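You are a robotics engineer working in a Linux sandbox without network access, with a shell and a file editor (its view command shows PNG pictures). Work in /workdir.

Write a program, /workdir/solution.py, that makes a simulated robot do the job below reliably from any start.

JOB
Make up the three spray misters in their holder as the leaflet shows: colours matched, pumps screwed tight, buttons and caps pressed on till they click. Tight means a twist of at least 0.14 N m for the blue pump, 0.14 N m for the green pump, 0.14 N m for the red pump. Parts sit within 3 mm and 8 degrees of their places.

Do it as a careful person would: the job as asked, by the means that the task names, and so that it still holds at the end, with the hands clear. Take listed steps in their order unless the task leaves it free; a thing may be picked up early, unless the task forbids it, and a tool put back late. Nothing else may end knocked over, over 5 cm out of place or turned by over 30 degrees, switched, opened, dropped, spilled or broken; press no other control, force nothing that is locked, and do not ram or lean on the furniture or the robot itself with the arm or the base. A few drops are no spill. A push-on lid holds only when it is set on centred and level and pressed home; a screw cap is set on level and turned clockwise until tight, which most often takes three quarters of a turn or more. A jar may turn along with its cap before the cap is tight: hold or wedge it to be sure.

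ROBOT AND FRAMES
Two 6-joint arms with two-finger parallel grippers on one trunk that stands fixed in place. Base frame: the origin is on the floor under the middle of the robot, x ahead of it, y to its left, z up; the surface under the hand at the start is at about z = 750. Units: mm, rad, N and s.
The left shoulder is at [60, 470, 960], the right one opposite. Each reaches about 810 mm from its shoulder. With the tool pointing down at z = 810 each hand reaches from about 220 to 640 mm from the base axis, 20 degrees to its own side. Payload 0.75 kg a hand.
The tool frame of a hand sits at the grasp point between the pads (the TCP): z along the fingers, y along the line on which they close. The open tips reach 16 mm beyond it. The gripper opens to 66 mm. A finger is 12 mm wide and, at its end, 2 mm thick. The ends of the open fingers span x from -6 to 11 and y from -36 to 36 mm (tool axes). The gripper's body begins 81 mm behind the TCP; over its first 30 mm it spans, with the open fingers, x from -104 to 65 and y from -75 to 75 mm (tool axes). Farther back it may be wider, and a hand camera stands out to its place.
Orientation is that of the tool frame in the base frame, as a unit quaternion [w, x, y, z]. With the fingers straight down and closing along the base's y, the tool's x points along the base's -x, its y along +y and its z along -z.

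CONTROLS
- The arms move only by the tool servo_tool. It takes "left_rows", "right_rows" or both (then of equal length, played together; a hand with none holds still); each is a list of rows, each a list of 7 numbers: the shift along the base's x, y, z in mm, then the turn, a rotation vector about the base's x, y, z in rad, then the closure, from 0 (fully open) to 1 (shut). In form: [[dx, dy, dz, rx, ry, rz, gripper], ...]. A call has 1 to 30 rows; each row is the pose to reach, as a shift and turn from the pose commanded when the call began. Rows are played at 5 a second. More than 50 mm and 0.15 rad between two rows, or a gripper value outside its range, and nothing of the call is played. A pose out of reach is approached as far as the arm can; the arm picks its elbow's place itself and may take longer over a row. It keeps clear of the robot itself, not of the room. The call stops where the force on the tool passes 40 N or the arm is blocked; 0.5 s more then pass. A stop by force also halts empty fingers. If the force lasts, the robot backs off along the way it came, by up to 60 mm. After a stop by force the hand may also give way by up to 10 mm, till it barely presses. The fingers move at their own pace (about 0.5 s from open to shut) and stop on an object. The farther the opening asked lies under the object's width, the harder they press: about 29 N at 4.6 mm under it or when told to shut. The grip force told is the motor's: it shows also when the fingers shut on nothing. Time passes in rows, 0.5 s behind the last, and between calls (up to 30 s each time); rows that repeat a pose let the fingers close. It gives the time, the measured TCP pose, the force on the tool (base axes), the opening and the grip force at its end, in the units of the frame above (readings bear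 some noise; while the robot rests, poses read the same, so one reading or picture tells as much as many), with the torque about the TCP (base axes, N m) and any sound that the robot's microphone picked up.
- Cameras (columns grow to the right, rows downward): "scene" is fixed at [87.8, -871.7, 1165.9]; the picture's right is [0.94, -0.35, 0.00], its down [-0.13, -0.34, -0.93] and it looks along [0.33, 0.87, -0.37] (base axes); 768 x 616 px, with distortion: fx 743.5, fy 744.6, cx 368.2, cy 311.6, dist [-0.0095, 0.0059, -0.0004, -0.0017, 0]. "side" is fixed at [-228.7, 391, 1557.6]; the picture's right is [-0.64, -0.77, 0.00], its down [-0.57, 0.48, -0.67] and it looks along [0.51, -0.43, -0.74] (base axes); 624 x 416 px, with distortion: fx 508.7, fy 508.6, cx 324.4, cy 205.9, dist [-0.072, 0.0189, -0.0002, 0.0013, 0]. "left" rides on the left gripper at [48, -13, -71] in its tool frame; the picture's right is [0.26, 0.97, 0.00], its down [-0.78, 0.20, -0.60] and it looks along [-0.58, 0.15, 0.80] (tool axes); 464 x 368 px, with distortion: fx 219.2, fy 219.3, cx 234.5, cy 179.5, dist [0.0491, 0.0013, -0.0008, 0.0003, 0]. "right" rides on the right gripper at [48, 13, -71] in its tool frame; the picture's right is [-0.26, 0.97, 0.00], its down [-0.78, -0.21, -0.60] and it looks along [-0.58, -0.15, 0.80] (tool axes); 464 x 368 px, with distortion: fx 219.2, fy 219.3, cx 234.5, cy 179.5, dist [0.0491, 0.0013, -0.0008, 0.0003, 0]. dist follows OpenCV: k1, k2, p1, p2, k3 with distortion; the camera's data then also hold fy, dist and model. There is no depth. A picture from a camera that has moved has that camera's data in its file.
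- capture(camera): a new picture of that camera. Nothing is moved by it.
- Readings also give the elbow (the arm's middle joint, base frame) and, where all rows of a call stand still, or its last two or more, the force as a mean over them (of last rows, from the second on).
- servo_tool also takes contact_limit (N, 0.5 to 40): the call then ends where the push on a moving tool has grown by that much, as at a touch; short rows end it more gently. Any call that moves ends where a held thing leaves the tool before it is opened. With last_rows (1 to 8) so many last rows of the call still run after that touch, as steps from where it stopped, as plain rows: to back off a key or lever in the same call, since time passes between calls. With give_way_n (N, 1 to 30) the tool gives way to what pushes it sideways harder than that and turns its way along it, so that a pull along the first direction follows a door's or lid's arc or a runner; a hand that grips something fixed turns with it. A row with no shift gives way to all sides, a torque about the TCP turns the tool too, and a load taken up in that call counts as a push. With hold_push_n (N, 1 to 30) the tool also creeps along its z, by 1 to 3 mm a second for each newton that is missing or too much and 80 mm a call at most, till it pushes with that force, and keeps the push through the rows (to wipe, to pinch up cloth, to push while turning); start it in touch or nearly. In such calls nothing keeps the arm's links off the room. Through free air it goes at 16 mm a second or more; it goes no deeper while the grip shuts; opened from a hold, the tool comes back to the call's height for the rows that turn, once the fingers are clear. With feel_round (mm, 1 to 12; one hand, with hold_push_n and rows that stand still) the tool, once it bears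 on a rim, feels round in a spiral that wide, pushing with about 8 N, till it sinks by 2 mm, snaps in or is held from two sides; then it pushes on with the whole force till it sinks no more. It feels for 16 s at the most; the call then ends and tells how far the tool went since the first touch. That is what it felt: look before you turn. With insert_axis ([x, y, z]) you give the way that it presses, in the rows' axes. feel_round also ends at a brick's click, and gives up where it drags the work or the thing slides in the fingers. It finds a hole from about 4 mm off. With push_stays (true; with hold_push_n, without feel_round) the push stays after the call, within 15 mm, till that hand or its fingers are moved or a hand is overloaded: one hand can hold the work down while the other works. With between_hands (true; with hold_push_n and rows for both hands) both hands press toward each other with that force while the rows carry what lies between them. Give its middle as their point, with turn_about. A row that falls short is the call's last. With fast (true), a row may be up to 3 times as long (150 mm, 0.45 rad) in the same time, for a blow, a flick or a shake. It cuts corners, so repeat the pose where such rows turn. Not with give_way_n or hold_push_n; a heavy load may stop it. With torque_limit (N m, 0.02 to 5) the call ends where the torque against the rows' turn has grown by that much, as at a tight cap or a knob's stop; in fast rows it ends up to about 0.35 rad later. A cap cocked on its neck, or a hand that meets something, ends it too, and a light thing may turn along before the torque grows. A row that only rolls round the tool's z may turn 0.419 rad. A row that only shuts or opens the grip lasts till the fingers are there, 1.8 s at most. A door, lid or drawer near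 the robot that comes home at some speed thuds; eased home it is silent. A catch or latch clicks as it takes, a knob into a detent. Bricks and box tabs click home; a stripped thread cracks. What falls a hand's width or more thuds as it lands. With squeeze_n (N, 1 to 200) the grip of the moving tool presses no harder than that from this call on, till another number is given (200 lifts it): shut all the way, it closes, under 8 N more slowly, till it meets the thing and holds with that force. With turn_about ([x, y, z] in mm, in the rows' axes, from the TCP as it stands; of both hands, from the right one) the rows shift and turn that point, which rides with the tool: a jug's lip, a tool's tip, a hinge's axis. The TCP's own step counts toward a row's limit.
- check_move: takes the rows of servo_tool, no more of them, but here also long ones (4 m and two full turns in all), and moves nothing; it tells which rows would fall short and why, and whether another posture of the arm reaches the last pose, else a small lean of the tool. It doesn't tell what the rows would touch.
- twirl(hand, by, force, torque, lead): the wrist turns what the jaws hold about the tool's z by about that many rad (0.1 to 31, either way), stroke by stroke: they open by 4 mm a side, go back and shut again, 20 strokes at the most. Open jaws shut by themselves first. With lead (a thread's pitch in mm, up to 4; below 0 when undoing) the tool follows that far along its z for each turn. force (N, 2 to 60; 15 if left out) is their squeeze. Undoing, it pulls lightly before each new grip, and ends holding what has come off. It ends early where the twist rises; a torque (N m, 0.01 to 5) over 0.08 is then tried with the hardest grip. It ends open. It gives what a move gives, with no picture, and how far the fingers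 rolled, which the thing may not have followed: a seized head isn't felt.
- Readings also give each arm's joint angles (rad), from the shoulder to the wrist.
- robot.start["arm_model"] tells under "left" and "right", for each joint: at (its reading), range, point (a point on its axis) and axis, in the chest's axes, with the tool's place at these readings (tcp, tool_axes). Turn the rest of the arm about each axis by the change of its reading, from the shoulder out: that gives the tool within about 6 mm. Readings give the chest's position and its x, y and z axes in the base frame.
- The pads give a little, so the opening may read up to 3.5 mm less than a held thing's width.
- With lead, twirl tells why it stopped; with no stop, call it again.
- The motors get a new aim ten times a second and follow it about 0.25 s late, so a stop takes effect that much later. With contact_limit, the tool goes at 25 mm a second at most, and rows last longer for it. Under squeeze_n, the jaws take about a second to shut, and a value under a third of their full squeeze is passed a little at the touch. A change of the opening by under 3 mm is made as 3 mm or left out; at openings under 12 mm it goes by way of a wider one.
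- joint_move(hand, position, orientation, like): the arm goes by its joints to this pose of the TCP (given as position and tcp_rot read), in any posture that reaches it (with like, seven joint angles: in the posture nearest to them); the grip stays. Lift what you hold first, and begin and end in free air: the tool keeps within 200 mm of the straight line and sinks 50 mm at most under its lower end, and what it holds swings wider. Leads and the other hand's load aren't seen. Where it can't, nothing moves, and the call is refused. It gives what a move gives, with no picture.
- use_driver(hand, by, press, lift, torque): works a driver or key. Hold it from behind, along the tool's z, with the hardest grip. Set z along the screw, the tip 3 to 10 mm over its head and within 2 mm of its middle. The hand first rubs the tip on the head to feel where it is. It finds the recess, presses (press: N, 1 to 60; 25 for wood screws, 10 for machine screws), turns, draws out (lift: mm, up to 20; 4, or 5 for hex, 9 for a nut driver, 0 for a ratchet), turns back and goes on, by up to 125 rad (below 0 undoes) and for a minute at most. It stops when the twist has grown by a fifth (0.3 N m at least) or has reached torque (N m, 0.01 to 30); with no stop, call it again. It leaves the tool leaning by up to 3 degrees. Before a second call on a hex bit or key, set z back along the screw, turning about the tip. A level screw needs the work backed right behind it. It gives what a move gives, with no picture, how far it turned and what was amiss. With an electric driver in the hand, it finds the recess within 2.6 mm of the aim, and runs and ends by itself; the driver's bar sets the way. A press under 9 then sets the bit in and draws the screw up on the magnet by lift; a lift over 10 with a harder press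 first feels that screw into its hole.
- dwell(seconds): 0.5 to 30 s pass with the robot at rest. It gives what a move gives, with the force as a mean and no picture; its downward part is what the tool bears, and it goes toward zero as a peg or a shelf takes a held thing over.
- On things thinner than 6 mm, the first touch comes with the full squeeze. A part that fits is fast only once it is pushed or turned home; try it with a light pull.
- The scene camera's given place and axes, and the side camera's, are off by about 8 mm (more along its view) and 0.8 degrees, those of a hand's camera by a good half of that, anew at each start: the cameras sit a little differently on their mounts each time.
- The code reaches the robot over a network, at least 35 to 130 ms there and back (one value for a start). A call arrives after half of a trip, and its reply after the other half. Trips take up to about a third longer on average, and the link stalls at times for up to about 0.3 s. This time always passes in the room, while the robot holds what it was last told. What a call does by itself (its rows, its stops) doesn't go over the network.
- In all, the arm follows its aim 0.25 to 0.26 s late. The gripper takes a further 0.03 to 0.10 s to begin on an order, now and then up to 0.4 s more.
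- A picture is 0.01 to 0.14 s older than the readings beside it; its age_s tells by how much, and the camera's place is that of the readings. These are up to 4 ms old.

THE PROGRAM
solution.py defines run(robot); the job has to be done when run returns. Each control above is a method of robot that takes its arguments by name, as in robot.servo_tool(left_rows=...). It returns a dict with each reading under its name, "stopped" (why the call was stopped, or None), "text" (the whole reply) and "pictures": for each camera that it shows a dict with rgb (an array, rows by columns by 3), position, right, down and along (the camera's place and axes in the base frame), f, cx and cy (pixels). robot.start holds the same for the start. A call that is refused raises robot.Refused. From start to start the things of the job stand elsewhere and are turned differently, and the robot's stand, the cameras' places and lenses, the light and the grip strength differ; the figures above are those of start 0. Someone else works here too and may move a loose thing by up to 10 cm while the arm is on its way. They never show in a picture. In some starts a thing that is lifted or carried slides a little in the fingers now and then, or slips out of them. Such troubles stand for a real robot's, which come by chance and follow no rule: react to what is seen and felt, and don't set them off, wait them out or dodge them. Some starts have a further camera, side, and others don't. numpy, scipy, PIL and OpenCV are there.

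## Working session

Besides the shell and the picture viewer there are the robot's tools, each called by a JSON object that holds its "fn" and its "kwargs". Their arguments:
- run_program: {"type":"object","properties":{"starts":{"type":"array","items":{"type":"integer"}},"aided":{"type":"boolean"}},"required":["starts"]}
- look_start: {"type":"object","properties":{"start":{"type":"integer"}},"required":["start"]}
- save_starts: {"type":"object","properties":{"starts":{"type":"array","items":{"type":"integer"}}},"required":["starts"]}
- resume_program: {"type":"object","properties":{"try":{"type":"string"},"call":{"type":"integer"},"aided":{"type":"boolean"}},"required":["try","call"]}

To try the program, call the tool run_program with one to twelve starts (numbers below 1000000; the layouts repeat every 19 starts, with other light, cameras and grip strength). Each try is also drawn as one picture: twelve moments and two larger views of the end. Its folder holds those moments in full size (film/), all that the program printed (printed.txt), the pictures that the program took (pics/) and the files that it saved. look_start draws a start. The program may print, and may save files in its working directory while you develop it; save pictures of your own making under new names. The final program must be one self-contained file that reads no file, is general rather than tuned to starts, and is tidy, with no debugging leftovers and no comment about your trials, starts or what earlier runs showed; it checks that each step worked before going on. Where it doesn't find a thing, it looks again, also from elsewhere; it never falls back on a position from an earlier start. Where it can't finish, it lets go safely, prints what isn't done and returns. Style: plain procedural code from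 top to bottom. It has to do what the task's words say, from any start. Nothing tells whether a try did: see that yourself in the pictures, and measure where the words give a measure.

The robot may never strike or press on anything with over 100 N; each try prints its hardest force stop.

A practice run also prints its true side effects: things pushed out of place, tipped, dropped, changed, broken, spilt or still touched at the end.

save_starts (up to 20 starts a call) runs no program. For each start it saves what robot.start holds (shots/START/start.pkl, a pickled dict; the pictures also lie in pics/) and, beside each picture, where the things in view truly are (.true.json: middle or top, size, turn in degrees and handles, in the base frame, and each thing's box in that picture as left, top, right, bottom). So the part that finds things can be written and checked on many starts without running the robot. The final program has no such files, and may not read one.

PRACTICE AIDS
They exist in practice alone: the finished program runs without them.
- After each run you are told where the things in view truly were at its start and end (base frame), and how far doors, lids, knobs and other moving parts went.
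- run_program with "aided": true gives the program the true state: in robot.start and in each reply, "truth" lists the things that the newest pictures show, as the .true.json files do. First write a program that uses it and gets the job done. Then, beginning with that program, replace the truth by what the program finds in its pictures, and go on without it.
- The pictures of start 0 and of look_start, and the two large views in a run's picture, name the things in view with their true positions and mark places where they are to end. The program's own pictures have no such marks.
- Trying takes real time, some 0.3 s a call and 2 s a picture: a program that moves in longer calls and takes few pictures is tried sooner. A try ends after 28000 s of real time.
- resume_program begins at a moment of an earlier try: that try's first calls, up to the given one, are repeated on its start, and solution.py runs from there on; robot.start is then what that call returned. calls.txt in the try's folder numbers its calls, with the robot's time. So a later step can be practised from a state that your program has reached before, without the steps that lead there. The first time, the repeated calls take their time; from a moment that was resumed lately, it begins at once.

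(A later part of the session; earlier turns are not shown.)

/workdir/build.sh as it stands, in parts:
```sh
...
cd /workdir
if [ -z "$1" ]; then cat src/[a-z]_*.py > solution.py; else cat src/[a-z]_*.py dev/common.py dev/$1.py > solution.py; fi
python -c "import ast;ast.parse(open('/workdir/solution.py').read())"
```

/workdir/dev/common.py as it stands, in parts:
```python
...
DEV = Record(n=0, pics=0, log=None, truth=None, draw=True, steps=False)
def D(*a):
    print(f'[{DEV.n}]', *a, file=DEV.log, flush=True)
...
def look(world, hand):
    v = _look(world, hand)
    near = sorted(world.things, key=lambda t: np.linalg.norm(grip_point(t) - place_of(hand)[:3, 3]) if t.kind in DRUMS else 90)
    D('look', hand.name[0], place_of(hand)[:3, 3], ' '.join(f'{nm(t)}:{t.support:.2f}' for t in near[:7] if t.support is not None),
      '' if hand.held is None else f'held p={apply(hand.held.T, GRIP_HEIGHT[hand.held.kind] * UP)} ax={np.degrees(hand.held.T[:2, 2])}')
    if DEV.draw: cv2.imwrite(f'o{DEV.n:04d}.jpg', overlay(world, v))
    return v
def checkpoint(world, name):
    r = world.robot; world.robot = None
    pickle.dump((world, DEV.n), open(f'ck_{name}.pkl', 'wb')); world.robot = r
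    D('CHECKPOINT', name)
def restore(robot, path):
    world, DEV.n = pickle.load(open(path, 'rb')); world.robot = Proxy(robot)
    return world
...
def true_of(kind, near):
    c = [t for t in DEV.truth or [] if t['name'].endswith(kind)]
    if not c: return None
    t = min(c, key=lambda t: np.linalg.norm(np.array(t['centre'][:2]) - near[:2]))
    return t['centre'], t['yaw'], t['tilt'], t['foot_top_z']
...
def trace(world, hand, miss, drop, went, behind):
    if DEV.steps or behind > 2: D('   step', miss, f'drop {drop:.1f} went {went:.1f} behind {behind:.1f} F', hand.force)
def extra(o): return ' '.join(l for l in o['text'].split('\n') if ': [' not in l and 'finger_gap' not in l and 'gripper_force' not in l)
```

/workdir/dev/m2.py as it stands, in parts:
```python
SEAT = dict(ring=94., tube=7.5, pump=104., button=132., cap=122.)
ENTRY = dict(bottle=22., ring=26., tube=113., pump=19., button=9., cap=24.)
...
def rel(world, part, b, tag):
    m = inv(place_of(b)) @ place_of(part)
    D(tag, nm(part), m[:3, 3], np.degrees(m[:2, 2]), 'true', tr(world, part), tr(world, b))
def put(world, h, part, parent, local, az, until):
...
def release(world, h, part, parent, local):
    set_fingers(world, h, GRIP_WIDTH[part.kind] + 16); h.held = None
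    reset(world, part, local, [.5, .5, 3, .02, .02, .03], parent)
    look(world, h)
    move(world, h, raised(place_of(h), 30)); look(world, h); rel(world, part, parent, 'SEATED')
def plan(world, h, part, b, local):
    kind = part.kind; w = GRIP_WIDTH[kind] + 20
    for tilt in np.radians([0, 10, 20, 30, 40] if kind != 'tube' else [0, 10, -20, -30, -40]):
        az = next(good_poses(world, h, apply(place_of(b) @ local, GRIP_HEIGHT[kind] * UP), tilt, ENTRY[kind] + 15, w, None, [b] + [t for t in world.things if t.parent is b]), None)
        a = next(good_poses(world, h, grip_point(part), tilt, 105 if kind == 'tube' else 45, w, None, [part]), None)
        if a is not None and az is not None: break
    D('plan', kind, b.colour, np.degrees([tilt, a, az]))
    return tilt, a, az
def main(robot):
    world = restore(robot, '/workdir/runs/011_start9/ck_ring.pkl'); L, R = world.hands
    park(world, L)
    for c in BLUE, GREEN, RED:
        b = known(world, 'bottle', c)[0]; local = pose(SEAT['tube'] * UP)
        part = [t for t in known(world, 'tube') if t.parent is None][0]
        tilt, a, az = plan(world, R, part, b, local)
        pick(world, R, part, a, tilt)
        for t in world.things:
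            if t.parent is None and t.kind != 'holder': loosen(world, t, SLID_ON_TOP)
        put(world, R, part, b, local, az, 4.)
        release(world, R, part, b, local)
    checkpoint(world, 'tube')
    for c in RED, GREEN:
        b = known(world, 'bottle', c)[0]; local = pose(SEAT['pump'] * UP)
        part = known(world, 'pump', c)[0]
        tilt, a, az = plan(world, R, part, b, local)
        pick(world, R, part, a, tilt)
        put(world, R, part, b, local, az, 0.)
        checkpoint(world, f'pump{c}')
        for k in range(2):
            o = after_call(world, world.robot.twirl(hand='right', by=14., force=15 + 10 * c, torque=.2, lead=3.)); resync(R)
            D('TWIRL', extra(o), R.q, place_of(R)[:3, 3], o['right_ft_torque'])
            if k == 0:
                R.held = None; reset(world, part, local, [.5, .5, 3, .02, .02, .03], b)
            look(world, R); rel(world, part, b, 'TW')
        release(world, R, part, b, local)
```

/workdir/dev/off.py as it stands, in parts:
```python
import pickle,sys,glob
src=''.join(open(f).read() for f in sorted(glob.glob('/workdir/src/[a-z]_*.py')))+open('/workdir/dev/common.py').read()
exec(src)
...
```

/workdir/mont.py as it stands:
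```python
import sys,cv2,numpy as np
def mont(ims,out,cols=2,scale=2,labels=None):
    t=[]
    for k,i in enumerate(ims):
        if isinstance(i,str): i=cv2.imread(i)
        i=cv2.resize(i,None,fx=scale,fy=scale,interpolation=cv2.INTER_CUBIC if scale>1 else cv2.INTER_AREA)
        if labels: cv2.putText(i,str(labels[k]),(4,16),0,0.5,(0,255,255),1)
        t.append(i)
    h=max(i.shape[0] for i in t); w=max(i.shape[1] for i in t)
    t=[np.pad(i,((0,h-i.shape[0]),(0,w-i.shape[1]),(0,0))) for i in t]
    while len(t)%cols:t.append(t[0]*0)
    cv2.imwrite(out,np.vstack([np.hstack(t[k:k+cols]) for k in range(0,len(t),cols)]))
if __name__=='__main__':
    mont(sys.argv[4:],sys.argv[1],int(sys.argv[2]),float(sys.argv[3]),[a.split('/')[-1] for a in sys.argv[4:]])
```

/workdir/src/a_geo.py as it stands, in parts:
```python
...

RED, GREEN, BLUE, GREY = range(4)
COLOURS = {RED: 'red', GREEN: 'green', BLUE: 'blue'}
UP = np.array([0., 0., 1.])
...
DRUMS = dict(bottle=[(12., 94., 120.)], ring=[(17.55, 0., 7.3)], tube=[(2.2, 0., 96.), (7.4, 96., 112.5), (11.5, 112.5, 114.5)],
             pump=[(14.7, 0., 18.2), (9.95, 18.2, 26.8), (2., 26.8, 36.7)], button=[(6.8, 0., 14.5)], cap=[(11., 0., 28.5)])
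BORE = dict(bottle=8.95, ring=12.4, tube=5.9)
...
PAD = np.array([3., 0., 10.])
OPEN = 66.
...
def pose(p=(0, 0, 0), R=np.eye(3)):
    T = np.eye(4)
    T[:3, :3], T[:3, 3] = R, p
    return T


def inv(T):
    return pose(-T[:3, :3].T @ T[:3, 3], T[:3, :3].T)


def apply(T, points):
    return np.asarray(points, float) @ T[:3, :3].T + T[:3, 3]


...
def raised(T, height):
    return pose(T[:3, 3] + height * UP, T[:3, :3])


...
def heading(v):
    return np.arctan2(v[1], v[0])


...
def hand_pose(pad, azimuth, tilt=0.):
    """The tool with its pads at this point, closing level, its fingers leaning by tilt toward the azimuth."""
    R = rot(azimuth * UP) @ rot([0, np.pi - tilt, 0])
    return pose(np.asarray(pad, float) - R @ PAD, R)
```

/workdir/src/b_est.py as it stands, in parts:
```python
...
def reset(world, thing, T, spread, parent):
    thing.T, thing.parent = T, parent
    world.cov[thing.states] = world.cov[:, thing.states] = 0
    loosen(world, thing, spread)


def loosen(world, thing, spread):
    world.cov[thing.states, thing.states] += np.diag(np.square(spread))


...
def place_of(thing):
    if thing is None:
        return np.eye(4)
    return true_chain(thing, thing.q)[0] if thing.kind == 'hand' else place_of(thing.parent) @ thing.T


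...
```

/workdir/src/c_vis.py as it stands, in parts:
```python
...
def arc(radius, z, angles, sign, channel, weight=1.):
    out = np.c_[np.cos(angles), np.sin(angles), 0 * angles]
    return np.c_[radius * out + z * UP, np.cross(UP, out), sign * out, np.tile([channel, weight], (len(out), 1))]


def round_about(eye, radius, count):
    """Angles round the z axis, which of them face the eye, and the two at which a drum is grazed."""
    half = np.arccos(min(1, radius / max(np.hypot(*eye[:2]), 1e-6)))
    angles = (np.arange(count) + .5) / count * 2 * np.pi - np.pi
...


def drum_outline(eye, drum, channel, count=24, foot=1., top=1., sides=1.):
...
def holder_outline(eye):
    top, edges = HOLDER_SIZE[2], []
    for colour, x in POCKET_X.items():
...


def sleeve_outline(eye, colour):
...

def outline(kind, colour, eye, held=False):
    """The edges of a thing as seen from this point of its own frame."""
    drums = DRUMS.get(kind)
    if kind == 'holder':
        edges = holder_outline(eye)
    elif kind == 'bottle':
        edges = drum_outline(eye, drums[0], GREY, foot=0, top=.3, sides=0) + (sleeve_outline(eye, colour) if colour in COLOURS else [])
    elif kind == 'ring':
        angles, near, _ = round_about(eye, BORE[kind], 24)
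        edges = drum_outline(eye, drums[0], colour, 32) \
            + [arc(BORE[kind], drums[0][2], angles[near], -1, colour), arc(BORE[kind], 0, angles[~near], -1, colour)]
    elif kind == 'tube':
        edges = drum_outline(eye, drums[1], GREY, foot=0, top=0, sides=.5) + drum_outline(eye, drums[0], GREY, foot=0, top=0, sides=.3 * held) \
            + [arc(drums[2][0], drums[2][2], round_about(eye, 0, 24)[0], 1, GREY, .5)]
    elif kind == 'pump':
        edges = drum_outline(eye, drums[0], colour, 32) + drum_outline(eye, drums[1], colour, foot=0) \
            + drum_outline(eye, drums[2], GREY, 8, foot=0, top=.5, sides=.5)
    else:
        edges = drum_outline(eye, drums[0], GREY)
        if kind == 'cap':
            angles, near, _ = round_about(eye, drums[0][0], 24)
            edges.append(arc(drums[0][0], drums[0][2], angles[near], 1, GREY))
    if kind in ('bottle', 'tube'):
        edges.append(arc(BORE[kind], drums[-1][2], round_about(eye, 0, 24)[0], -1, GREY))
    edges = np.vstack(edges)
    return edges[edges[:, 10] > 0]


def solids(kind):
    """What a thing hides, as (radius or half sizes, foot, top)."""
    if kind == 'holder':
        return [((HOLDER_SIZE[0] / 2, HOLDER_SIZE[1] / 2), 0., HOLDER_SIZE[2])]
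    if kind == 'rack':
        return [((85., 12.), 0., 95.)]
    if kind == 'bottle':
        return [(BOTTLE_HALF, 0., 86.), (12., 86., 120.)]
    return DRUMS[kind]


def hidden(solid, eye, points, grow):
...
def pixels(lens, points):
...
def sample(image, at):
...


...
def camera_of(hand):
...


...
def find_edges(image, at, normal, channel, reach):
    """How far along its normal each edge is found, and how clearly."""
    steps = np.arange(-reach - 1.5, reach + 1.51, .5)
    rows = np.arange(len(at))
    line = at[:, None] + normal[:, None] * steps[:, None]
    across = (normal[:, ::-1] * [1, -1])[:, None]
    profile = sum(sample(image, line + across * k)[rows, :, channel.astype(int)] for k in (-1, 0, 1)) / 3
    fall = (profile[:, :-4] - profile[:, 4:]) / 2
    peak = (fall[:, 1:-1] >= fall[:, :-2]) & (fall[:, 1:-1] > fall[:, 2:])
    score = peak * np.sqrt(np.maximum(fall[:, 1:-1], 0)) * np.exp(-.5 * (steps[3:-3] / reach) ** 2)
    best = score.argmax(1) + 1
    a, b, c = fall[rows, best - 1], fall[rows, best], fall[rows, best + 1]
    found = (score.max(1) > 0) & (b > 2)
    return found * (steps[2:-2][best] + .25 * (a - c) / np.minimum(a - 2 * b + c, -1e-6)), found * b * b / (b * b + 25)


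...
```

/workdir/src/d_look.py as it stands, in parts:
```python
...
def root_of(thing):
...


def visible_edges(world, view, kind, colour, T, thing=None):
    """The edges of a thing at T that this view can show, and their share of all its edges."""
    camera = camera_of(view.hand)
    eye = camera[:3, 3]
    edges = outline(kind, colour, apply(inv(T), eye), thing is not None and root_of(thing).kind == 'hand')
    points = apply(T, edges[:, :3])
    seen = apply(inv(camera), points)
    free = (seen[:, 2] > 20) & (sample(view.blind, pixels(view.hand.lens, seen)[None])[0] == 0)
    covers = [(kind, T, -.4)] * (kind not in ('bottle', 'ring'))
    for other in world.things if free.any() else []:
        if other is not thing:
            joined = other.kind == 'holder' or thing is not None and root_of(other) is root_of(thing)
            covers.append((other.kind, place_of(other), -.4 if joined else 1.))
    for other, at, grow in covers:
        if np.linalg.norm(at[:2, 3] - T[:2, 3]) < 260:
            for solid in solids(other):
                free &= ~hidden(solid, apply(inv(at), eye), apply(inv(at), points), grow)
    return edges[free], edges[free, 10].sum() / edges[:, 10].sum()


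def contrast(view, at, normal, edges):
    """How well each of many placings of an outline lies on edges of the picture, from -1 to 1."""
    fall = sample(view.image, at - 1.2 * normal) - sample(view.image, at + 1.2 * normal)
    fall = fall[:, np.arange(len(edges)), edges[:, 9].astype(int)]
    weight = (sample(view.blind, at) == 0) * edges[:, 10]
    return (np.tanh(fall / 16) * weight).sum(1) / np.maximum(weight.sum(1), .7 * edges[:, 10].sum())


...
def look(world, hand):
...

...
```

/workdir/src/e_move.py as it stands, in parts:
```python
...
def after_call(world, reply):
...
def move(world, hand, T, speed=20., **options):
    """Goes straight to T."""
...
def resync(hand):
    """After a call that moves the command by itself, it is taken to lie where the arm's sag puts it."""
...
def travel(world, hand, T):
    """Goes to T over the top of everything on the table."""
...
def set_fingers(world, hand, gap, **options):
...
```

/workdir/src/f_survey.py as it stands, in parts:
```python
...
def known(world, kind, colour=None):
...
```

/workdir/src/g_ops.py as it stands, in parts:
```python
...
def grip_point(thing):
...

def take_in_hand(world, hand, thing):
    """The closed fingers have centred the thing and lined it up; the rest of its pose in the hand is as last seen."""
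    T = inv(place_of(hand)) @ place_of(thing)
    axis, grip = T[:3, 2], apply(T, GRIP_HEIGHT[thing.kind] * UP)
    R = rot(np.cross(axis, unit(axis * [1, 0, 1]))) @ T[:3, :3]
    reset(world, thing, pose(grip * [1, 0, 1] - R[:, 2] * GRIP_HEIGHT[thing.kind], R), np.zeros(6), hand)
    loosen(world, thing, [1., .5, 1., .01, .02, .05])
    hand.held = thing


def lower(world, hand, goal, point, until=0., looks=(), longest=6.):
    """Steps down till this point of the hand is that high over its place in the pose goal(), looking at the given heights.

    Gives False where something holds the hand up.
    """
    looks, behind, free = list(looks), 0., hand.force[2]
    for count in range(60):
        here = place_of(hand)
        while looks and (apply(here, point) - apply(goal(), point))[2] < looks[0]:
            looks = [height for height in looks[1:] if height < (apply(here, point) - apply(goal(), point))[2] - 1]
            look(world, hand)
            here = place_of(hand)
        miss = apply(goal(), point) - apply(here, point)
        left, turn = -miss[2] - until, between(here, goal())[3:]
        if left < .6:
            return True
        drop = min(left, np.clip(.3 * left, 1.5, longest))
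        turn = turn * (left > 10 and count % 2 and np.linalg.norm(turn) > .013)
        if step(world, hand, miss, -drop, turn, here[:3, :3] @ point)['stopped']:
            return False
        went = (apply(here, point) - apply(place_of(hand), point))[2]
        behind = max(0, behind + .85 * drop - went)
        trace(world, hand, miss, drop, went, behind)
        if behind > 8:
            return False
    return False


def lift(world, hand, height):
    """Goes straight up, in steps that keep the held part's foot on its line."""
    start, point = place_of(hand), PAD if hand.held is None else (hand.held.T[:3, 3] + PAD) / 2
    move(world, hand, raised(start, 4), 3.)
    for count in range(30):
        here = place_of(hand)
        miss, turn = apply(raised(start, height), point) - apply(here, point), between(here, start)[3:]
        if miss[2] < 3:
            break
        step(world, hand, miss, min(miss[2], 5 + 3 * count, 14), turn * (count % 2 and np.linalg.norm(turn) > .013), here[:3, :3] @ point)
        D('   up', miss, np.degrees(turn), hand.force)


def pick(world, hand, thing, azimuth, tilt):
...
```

```bash
cd /workdir && grep " look " runs/012_start9/log.txt | cut -c1-170 | awk -F'[][]' '($2>=426 && $2<=503) || $2>530'; ls runs/012_start9 | grep ^o | tr '\n' ' '; sed -n '100,125p' runs/012_start9/calls.txt | cut -c1-150 | head -3
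```

```text
[426] look r [343.1  -8.5 950.1] tub:0.86 botG:0.85 rinG:0.92 hol:0.86 tub:0.86 botR:0.97 botB:0.90 
[428] look r [ 428.4 -353.9  932.2] tub:0.82 pumG:0.72 pumR:0.44 
[432] look r [ 430.1 -351.1  907.3] tub:0.78 pumR:0.50 
[438] look r [ 429.7 -351.9  890.5] tub:0.71 pumR:0.27 
[451] look r [ 430.6 -352.4  992.4] tub:0.31 pumG:0.87 pumR:0.69 held p=[ 2.9  0.  10.3] ax=[0.4 0. ]
[453] look r [ 279.2  -81.1 1019. ] tub:0.02 hol:0.93 botR:0.73 rinR:1.00 held p=[ 2.9  0.  10.3] ax=[0.4 0. ]
[454] look r [ 279.1  -81.  1019. ] tub:0.05 hol:0.93 botR:0.79 rinR:1.00 held p=[ 2.9  0.  10.3] ax=[0.4 0. ]
[457] look r [ 280.4  -77.4 1014.4] tub:0.03 hol:0.93 botR:0.75 rinR:1.00 held p=[ 2.9  0.  10.3] ax=[0.4 0. ]
[461] look r [ 281.6  -77.2 1008.5] tub:0.00 hol:0.92 botR:0.69 rinR:0.98 held p=[ 2.9  0.  10.3] ax=[0.4 0. ]
[472] look r [279.5 -80.7 932.9] botR:0.95 rinR:0.92 tub:0.00 held p=[ 2.9  0.  10.3] ax=[0.4 0. ]
[482] look r [278.9 -80.4 899.9] botR:0.93 rinR:0.88 tub:0.00 held p=[ 2.9  0.  10.3] ax=[0.4 0. ]
[484] look r [277.4 -79.8 899.4] tub:0.21 botR:0.90 rinR:0.86 hol:0.95 tub:0.97 botG:0.98 rinG:0.94 
[486] look r [277.1 -80.4 927.2] tub:0.31 botR:0.86 rinR:0.92 hol:0.95 tub:0.99 botG:0.97 rinG:0.92 
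[488] look r [ 370.4 -290.6  824.8] pumR:0.83 but:0.80 pumG:0.79 but:0.74 
[492] look r [ 369.3 -293.9  800.1] pumR:0.85 but:0.74 pumG:0.79 but:0.61 
[496] look r [ 375.4 -289.7  798.8] pumR:0.82 pumB:0.69 pumG:0.82 but:0.50 held p=[ 5.5  0.1 32.5] ax=[-1.5  0.5]
[498] look r [ 374.  -293.1  822.5] pumR:0.84 but:0.83 pumB:0.86 pumG:0.76 but:0.68 held p=[ 5.5  0.1 32.4] ax=[-1.1  0.5]
[500] look r [280.  -75.6 954.6] pumR:0.82 botR:0.86 rinR:0.97 tub:0.06 held p=[ 5.5  0.2 32.6] ax=[-1.3  0.5]
[503] look r [280.4 -78.5 940.8] pumR:0.74 botR:0.89 rinR:1.00 tub:0.10 held p=[ 5.5  0.2 32.5] ax=[-1.3  0.5]
[532] look r [ 377.2 -361.7  823.5] pumG:0.77 
[536] look r [ 373.9 -363.5  797.4] pumG:0.82 but:0.38 
[541] look r [ 373.3 -363.9  780.1] pumG:0.75 but:0.81 
[546] look r [ 376.7 -362.6  775.5] pumG:0.67 but:0.71 held p=[-0.   0.1 10.8] ax=[ 0.4 -0.3]
[548] look r [ 374.9 -363.7  799.4] pumG:0.64 but:0.56 held p=[-0.1  0.1 10.8] ax=[ 0.3 -0.3]
[550] look r [343.6  -5.4 928.7] pumG:0.58 botG:0.86 rinG:0.90 tub:0.97 held p=[-0.2  0.1 11.1] ax=[ 0.1 -0.3]
[552] look r [343.9  -7.3 920. ] pumG:0.66 botG:0.93 rinG:0.78 tub:0.96 held p=[-0.3  0.  11.3] ax=[-0.1 -0.3]
[554] look r [343.   -7.5 908.7] pumG:0.66 botG:0.89 rinG:0.76 held p=[-0.4 -0.  11.4] ax=[-0.2 -0.3]
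[555] look r [343.   -7.5 908.7] pumG:0.69 botG:0.89 rinG:0.76 held p=[-0.4 -0.  11.5] ax=[-0.2 -0.3]
[564] look r [343.5  -6.8 895.4] pumG:0.66 botG:0.96 tub:0.93 held p=[-0.5 -0.  11.6] ax=[-0.3 -0.3]
[566] look r [343.2  -9.7 901.6] pumG:0.52 botG:0.93 rinG:0.96 hol:0.79 pumR:0.73 
[568] look r [341.5  -7.6 901.4] pumG:0.44 botG:0.79 rinG:0.91 hol:0.82 
[570] look r [340.9  -7.6 900.5] pumG:0.46 botG:0.82 rinG:0.88 
[572] look r [340.   -8.7 925.9] pumG:0.51 botG:0.79 rinG:0.88 hol:0.90 
o0336.jpg o0339.jpg o0345.jpg o0359.jpg o0361.jpg o0362.jpg o0363.jpg o0372.jpg o0374.jpg o0376.jpg o0378.jpg o0382.jpg o0387.jpg o0402.jpg o0404.jpg o0406.jpg o0408.jpg o0418.jpg o0422.jpg o0424.jpg o0426.jpg o0428.jpg o0432.jpg o0438.jpg o0451.jpg o0453.jpg o0454.jpg o0457.jpg o0461.jpg o0472.jpg o0482.jpg o0484.jpg o0486.jpg o0488.jpg o0492.jpg o0496.jpg o0498.jpg o0500.jpg o0503.jpg o0508.jpg o0511.jpg o0522.jpg o0524.jpg o0526.jpg o0528.jpg o0530.jpg o0532.jpg o0536.jpg o0541.jpg o0546.jpg o0548.jpg o0550.jpg o0552.jpg o0554.jpg o0555.jpg o0564.jpg o0566.jpg o0568.jpg o0570.jpg o0572.jpg 100 112.1 s servo_tool
101 112.2 s capture
102 113.2 s servo_tool
```

```bash
cd /workdir && R=runs/012_start9; python mont.py v/a.png 3 0.62 $R/o0363.jpg $R/o0406.jpg $R/o0438.jpg $R/o0451.jpg $R/o0548.jpg $R/o0554.jpg $R/o0564.jpg $R/o0568.jpg $R/o0572.jpg; sed -n '436,452p' $R/calls.txt | cut -c1-200
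```

```text
436 433.8 s servo_tool
437 434.8 s servo_tool
438 434.9 s capture
439 435.9 s servo_tool
440 437.3 s servo_tool
441 438.6 s servo_tool
442 439.6 s servo_tool
443 440.6 s servo_tool
444 441.6 s servo_tool
445 442.5 s servo_tool
446 443.5 s servo_tool
447 444.5 s servo_tool
448 445.4 s servo_tool
449 446.4 s servo_tool
450 447.4 s servo_tool
451 447.4 s capture
452 450.8 s servo_tool
```

View /workdir/v/a.png

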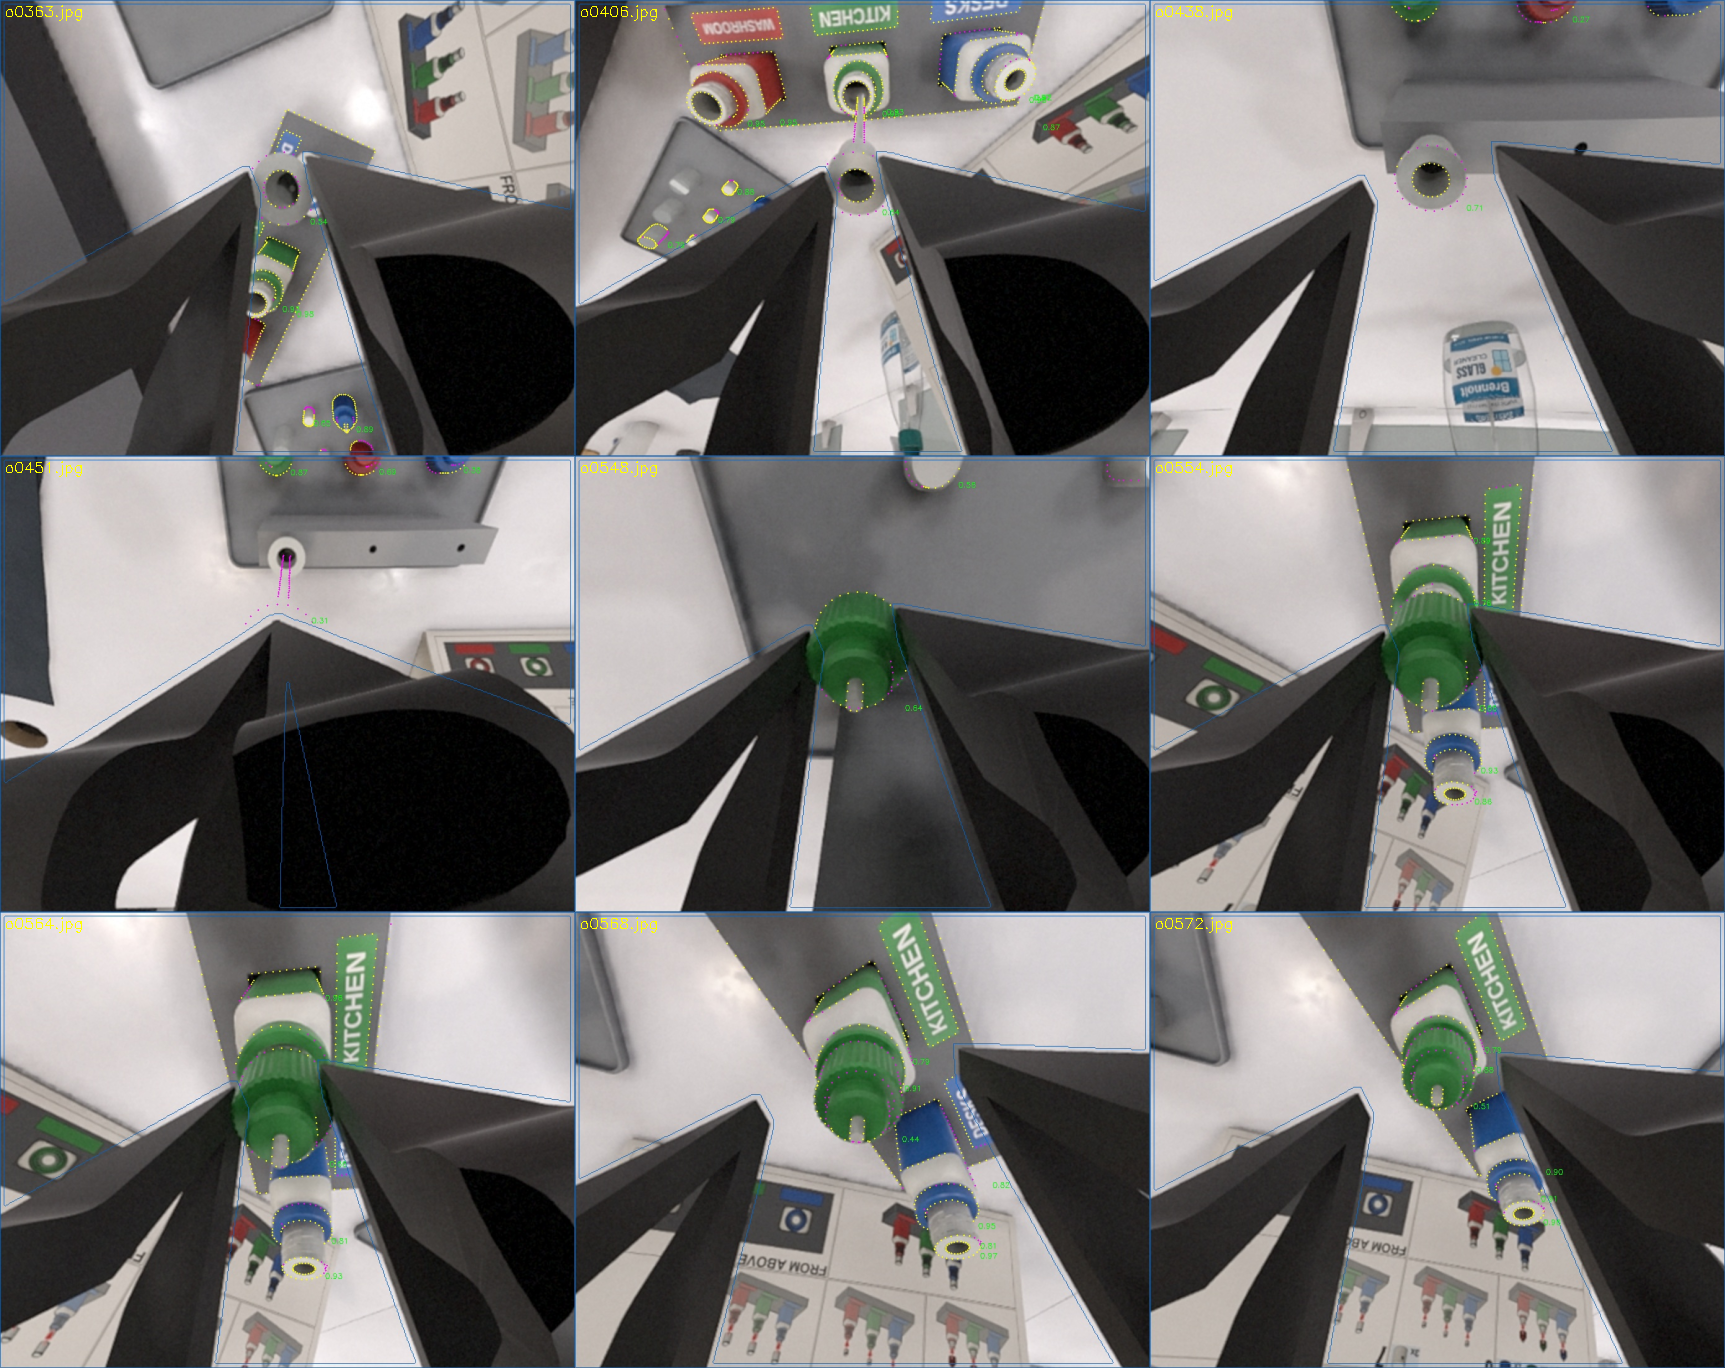

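```bash
cd /workdir && cat > dev/ed.py <<'E'
def sub(f,a,b,c=1):
    f='/workdir/'+f; s=open(f).read(); assert a in s,(f,a); open(f,'w').write(s.replace(a,b,c))
def block(f,a,b,new):
    f='/workdir/'+f; s=open(f).read(); i=s.index(a); j=s.index(b,i+1) if b else len(s); open(f,'w').write(s[:i]+new+s[j:])
E
python - <<'E'
import sys; sys.path.insert(0,'/workdir/dev')
from ed import *
sub('src/a_geo.py',"RED, GREEN, BLUE, GREY = range(4)","RED, GREEN, BLUE, GREY, EITHER = range(5)")
block('src/c_vis.py','def outline(','def solids','''def outline(kind, colour, eye, lifted=False):
    """The edges of a thing as seen from this point of its own frame. Off its dark tray, a white part may be the duller side."""
    drums, white = DRUMS.get(kind), EITHER if lifted else GREY
    if kind == 'holder':
        edges = holder_outline(eye)
    elif kind == 'bottle':
        edges = drum_outline(eye, drums[0], GREY, foot=0, top=.3, sides=0) + (sleeve_outline(eye, colour) if colour in COLOURS else [])
    elif kind == 'ring':
        angles, near, _ = round_about(eye, BORE[kind], 24)
        edges = drum_outline(eye, drums[0], colour, 32) \\
            + [arc(BORE[kind], drums[0][2], angles[near], -1, colour), arc(BORE[kind], 0, angles[~near], -1, colour)]
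    elif kind == 'tube':
        edges = drum_outline(eye, drums[0], white, foot=0, top=0, sides=.3 * lifted) + drum_outline(eye, drums[1], white, foot=0, top=0, sides=.5) \\
            + [arc(drums[2][0], drums[2][2], round_about(eye, 0, 24)[0], 1, white, .5)]
    elif kind == 'pump':
        edges = drum_outline(eye, drums[0], colour, 32) + drum_outline(eye, drums[1], colour, foot=0) \\
            + drum_outline(eye, drums[2], white, 8, foot=0, top=.5, sides=1.)
    else:
        edges = drum_outline(eye, drums[0], white)
        if kind == 'cap':
            angles, near, _ = round_about(eye, drums[0][0], 24)
            edges.append(arc(drums[0][0], drums[0][2], angles[near], 1, GREY))
    if kind in ('bottle', 'tube'):
        edges.append(arc(BORE[kind], drums[-1][2], round_about(eye, 0, 24)[0], -1, GREY))
    edges = np.vstack(edges)
    return edges[edges[:, 10] > 0]


''')
sub('src/c_vis.py',"[rows, :, channel.astype(int)] for k in (-1, 0, 1)) / 3\n    fall = (profile[:, :-4] - profile[:, 4:]) / 2\n",
 "[rows, :, np.minimum(channel, GREY).astype(int)] for k in (-1, 0, 1)) / 3\n    fall = (profile[:, :-4] - profile[:, 4:]) / 2\n    fall = np.where(channel[:, None] == EITHER, np.abs(fall), fall)\n")
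sub('src/d_look.py',"    fall = fall[:, np.arange(len(edges)), edges[:, 9].astype(int)]\n","    fall = fall[:, np.arange(len(edges)), np.minimum(edges[:, 9], GREY).astype(int)]\n    fall = np.where(edges[:, 9] == EITHER, np.abs(fall), fall)\n")
block('src/d_look.py','def visible_edges','def contrast','''def visible_edges(world, view, kind, colour, T, thing=None):
    """The edges of a thing at T that this view can show, and their share of all its edges."""
    camera = camera_of(view.hand)
    eye = camera[:3, 3]
    edges = outline(kind, colour, apply(inv(T), eye), thing is not None and thing.parent is not None)
    points = apply(T, edges[:, :3])
    beside = apply(T, edges[:, :3] + 1.2 * edges[:, 6:9])
    seen = apply(inv(camera), points)
    free = (seen[:, 2] > 20) & (sample(view.blind, pixels(view.hand.lens, seen)[None])[0] == 0)
    clear = np.ones(len(edges), bool)
    covers = [(kind, colour, T, -.4)] * (kind not in ('bottle', 'ring'))
    for other in world.things if free.any() else []:
        if other is not thing:
            joined = other.kind == 'holder' or thing is not None and root_of(other) is root_of(thing)
            covers.append((other.kind, other.colour, place_of(other), -.4 if joined else 1.))
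    for other, shade, at, grow in covers:
        if np.linalg.norm(at[:2, 3] - T[:2, 3]) < 260:
            for solid in solids(other):
                free &= ~hidden(solid, apply(inv(at), eye), apply(inv(at), points), grow)
                if kind == 'pump' and other in ('pump', 'ring') and shade == colour:
                    clear &= (edges[:, 9] != colour) | ~hidden(solid, apply(inv(at), eye), apply(inv(at), 2 * beside - eye), 0.)
    return edges[free & clear], edges[free & clear, 10].sum() / max(edges[clear, 10].sum(), 1.)


''')
sub('src/g_ops.py',"        if behind > 8:\n","        if behind > 18 or hand.force[2] > 8 and went < .5 * drop:\n")
sub('src/g_ops.py',"looks, behind, free = list(looks), 0., hand.force[2]","looks, behind = list(looks), 0.")
sub('src/g_ops.py',"    take_in_hand(world, hand, thing)\n    if thing","    D('gap', hand.gap)\n    take_in_hand(world, hand, thing)\n    if thing")
sub('src/g_ops.py',"        D('   up', miss, np.degrees(turn), hand.force)\n","")
sub('dev/common.py',"f'held p=","f'gap {hand.gap} held p=")
sub('dev/common.py',"if DEV.steps or behind > 2:","if DEV.steps or behind > 6:")
sub('dev/m2.py',"pump=104., button=132., cap=122.","pump=105.5, button=133., cap=124.")
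block('dev/m2.py','def main',None,'''def centre(world, h, part, az):
    goal = lambda: hand_pose(grip_point(part), az, 0) @ pose([2.5, 0, 0])
    move(world, h, raised(goal(), 14)); look(world, h)
    lower(world, h, goal, PAD, looks=[5])
def press(world, h, force, **k):
    o = after_call(world, world.robot.servo_tool(**{h.name + '_rows': [[0] * 6 + [h.closure]] * 12}, hold_push_n=force, insert_axis=[0, 0, -1], **k)); resync(h)
    D('PRESS', force, extra(o), place_of(h)[:3, 3], h.force)
def main(robot):
    world = restore(robot, '/workdir/runs/012_start9/ck_pump1.pkl'); L, R = world.hands
    b = known(world, 'bottle', GREEN)[0]; part = R.held
    release(world, R, part, b, pose(110.5 * UP))
    az = heading(grip_point(part) - R.shoulder)
    for k in range(6):
        R.closure = 1 - 42 / OPEN
        centre(world, R, part, az); D('before', place_of(R)[:3, 3], R.q[5])
        o = after_call(world, world.robot.twirl(hand='right', by=5., force=15, torque=.2, lead=3.)); resync(R)
        D('TWIRL', extra(o), R.q[5], place_of(R)[:3, 3], R.gap)
        loosen(world, part, [0, 0, 2, 0, 0, 0]); look(world, R); rel(world, part, b, 'TW')
        if o['stopped']: break
    set_fingers(world, R, 50); move(world, R, raised(place_of(R), 30))
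    checkpoint(world, 'tight')
    for kind in 'button', 'cap':
        part = [t for t in known(world, kind) if t.parent is None][0]; local = pose(SEAT[kind] * UP)
        tilt, a, az = plan(world, R, part, b, local)
        pick(world, R, part, a, tilt)
        ENTRY[kind] += 4
        put(world, R, part, b, local, az, -4.)
        checkpoint(world, kind)
        for f in 8, 15, 22, 29:
            press(world, R, f); loosen(world, part, [0, 0, 1, 0, 0, 0]); look(world, R); rel(world, part, b, 'PR')
        release(world, R, part, b, inv(place_of(b)) @ place_of(part))
    b = known(world, 'bottle', RED)[0]; part = known(world, 'pump', RED)[0]
    reset(world, part, pose(110.5 * UP), [.5, .5, 3, .02, .02, .03], b)
    az = heading(grip_point(part) - R.shoulder)
    travel(world, R, hand_pose(grip_point(part) + 50 * UP, az)); look(world, R)
    for tq in .2, .2, .2, .3, .4, .55, .7, 1.:
        R.closure = 1 - 42 / OPEN
        centre(world, R, part, az)
        o = after_call(world, world.robot.twirl(hand='right', by=8., force=15, torque=tq, lead=3.)); resync(R)
        D('TWIRL', tq, extra(o), R.q[5], place_of(R)[:3, 3], R.gap)
        loosen(world, part, [0, 0, 2, 0, 0, 0]); look(world, R); rel(world, part, b, 'TW'); D(true_of('holder', place_of(b)[:3, 3]))
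    set_fingers(world, R, 50); move(world, R, raised(place_of(R), 60))
''')
E
./build.sh m2
```

```text
(no output)
```

{"fn": "resume_program", "kwargs": {"try": "012_start9", "call": 564, "aided": true}}

```text
start 9: the program ran to its end; ended at 1324 s after 259 calls; force stops 1, the hardest at 40 N; side effects: none; picture: runs/013_start9/film.png
truly, at the start (base frame, mm): bottle holder middle [343.0, -5.0, 767.0], turned -131.0 degrees; blue bottle middle [420.0, 267.0, 814.0], turned -80.0 degrees; blue neck ring middle [317.0, 339.0, 758.0], turned -88.0 degrees; dip tube middle [426.0, -232.0, 818.0], turned -87.0 degrees; green bottle middle [414.0, 419.0, 814.0], turned -94.0 degrees; green neck ring middle [320.0, 269.0, 758.0], turned -88.0 degrees; dip tube middle [429.0, -291.0, 818.0], turned -87.0 degrees; red bottle middle [417.0, 343.0, 814.0], turned -85.0 degrees; red neck ring middle [314.0, 409.0, 758.0], turned -88.0 degrees; dip tube middle [432.0, -351.0, 818.0], turned -87.0 degrees; blue pump middle [370.0, -224.0, 772.0], turned -87.0 degrees; spray button middle [322.0, -227.0, 761.0], turned -87.0 degrees; dust cap middle [280.0, -251.0, 769.0], turned -87.0 degrees; green pump middle [378.0, -364.0, 772.0], turned -87.0 degrees; spray button middle [325.0, -287.0, 761.0], turned -87.0 degrees; dust cap middle [283.0, -311.0, 769.0], turned -87.0 degrees
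truly, at the end (base frame, mm): bottle holder middle [343.0, -5.0, 767.0], turned -131.0 degrees; blue bottle middle [412.0, 67.0, 822.0], turned -131.0 degrees; blue neck ring middle [412.0, 67.0, 860.0], turned -110.0 degrees; dip tube middle [412.0, 67.0, 827.0], turned 173.0 degrees; green bottle middle [347.0, -8.0, 822.0], turned -131.0 degrees; green neck ring middle [346.0, -8.0, 860.0], turned -109.0 degrees; dip tube middle [347.0, -8.0, 827.0], turned -143.0 degrees; red bottle middle [281.0, -84.0, 822.0], turned -131.0 degrees; red neck ring middle [280.0, -84.0, 860.0], turned -40.0 degrees; dip tube middle [432.0, -352.0, 818.0], turned -87.0 degrees; blue pump middle [370.0, -224.0, 772.0], turned -87.0 degrees; spray button middle [322.0, -227.0, 761.0], turned -87.0 degrees; dust cap middle [279.0, -251.0, 769.0], turned -87.0 degrees; green pump middle [347.0, -8.0, 886.0], turned -44.0 degrees; spray button middle [347.0, -8.0, 905.0], turned -69.0 degrees; dust cap middle [282.0, -311.0, 769.0], turned -87.0 degrees
calls 823 real 747
```

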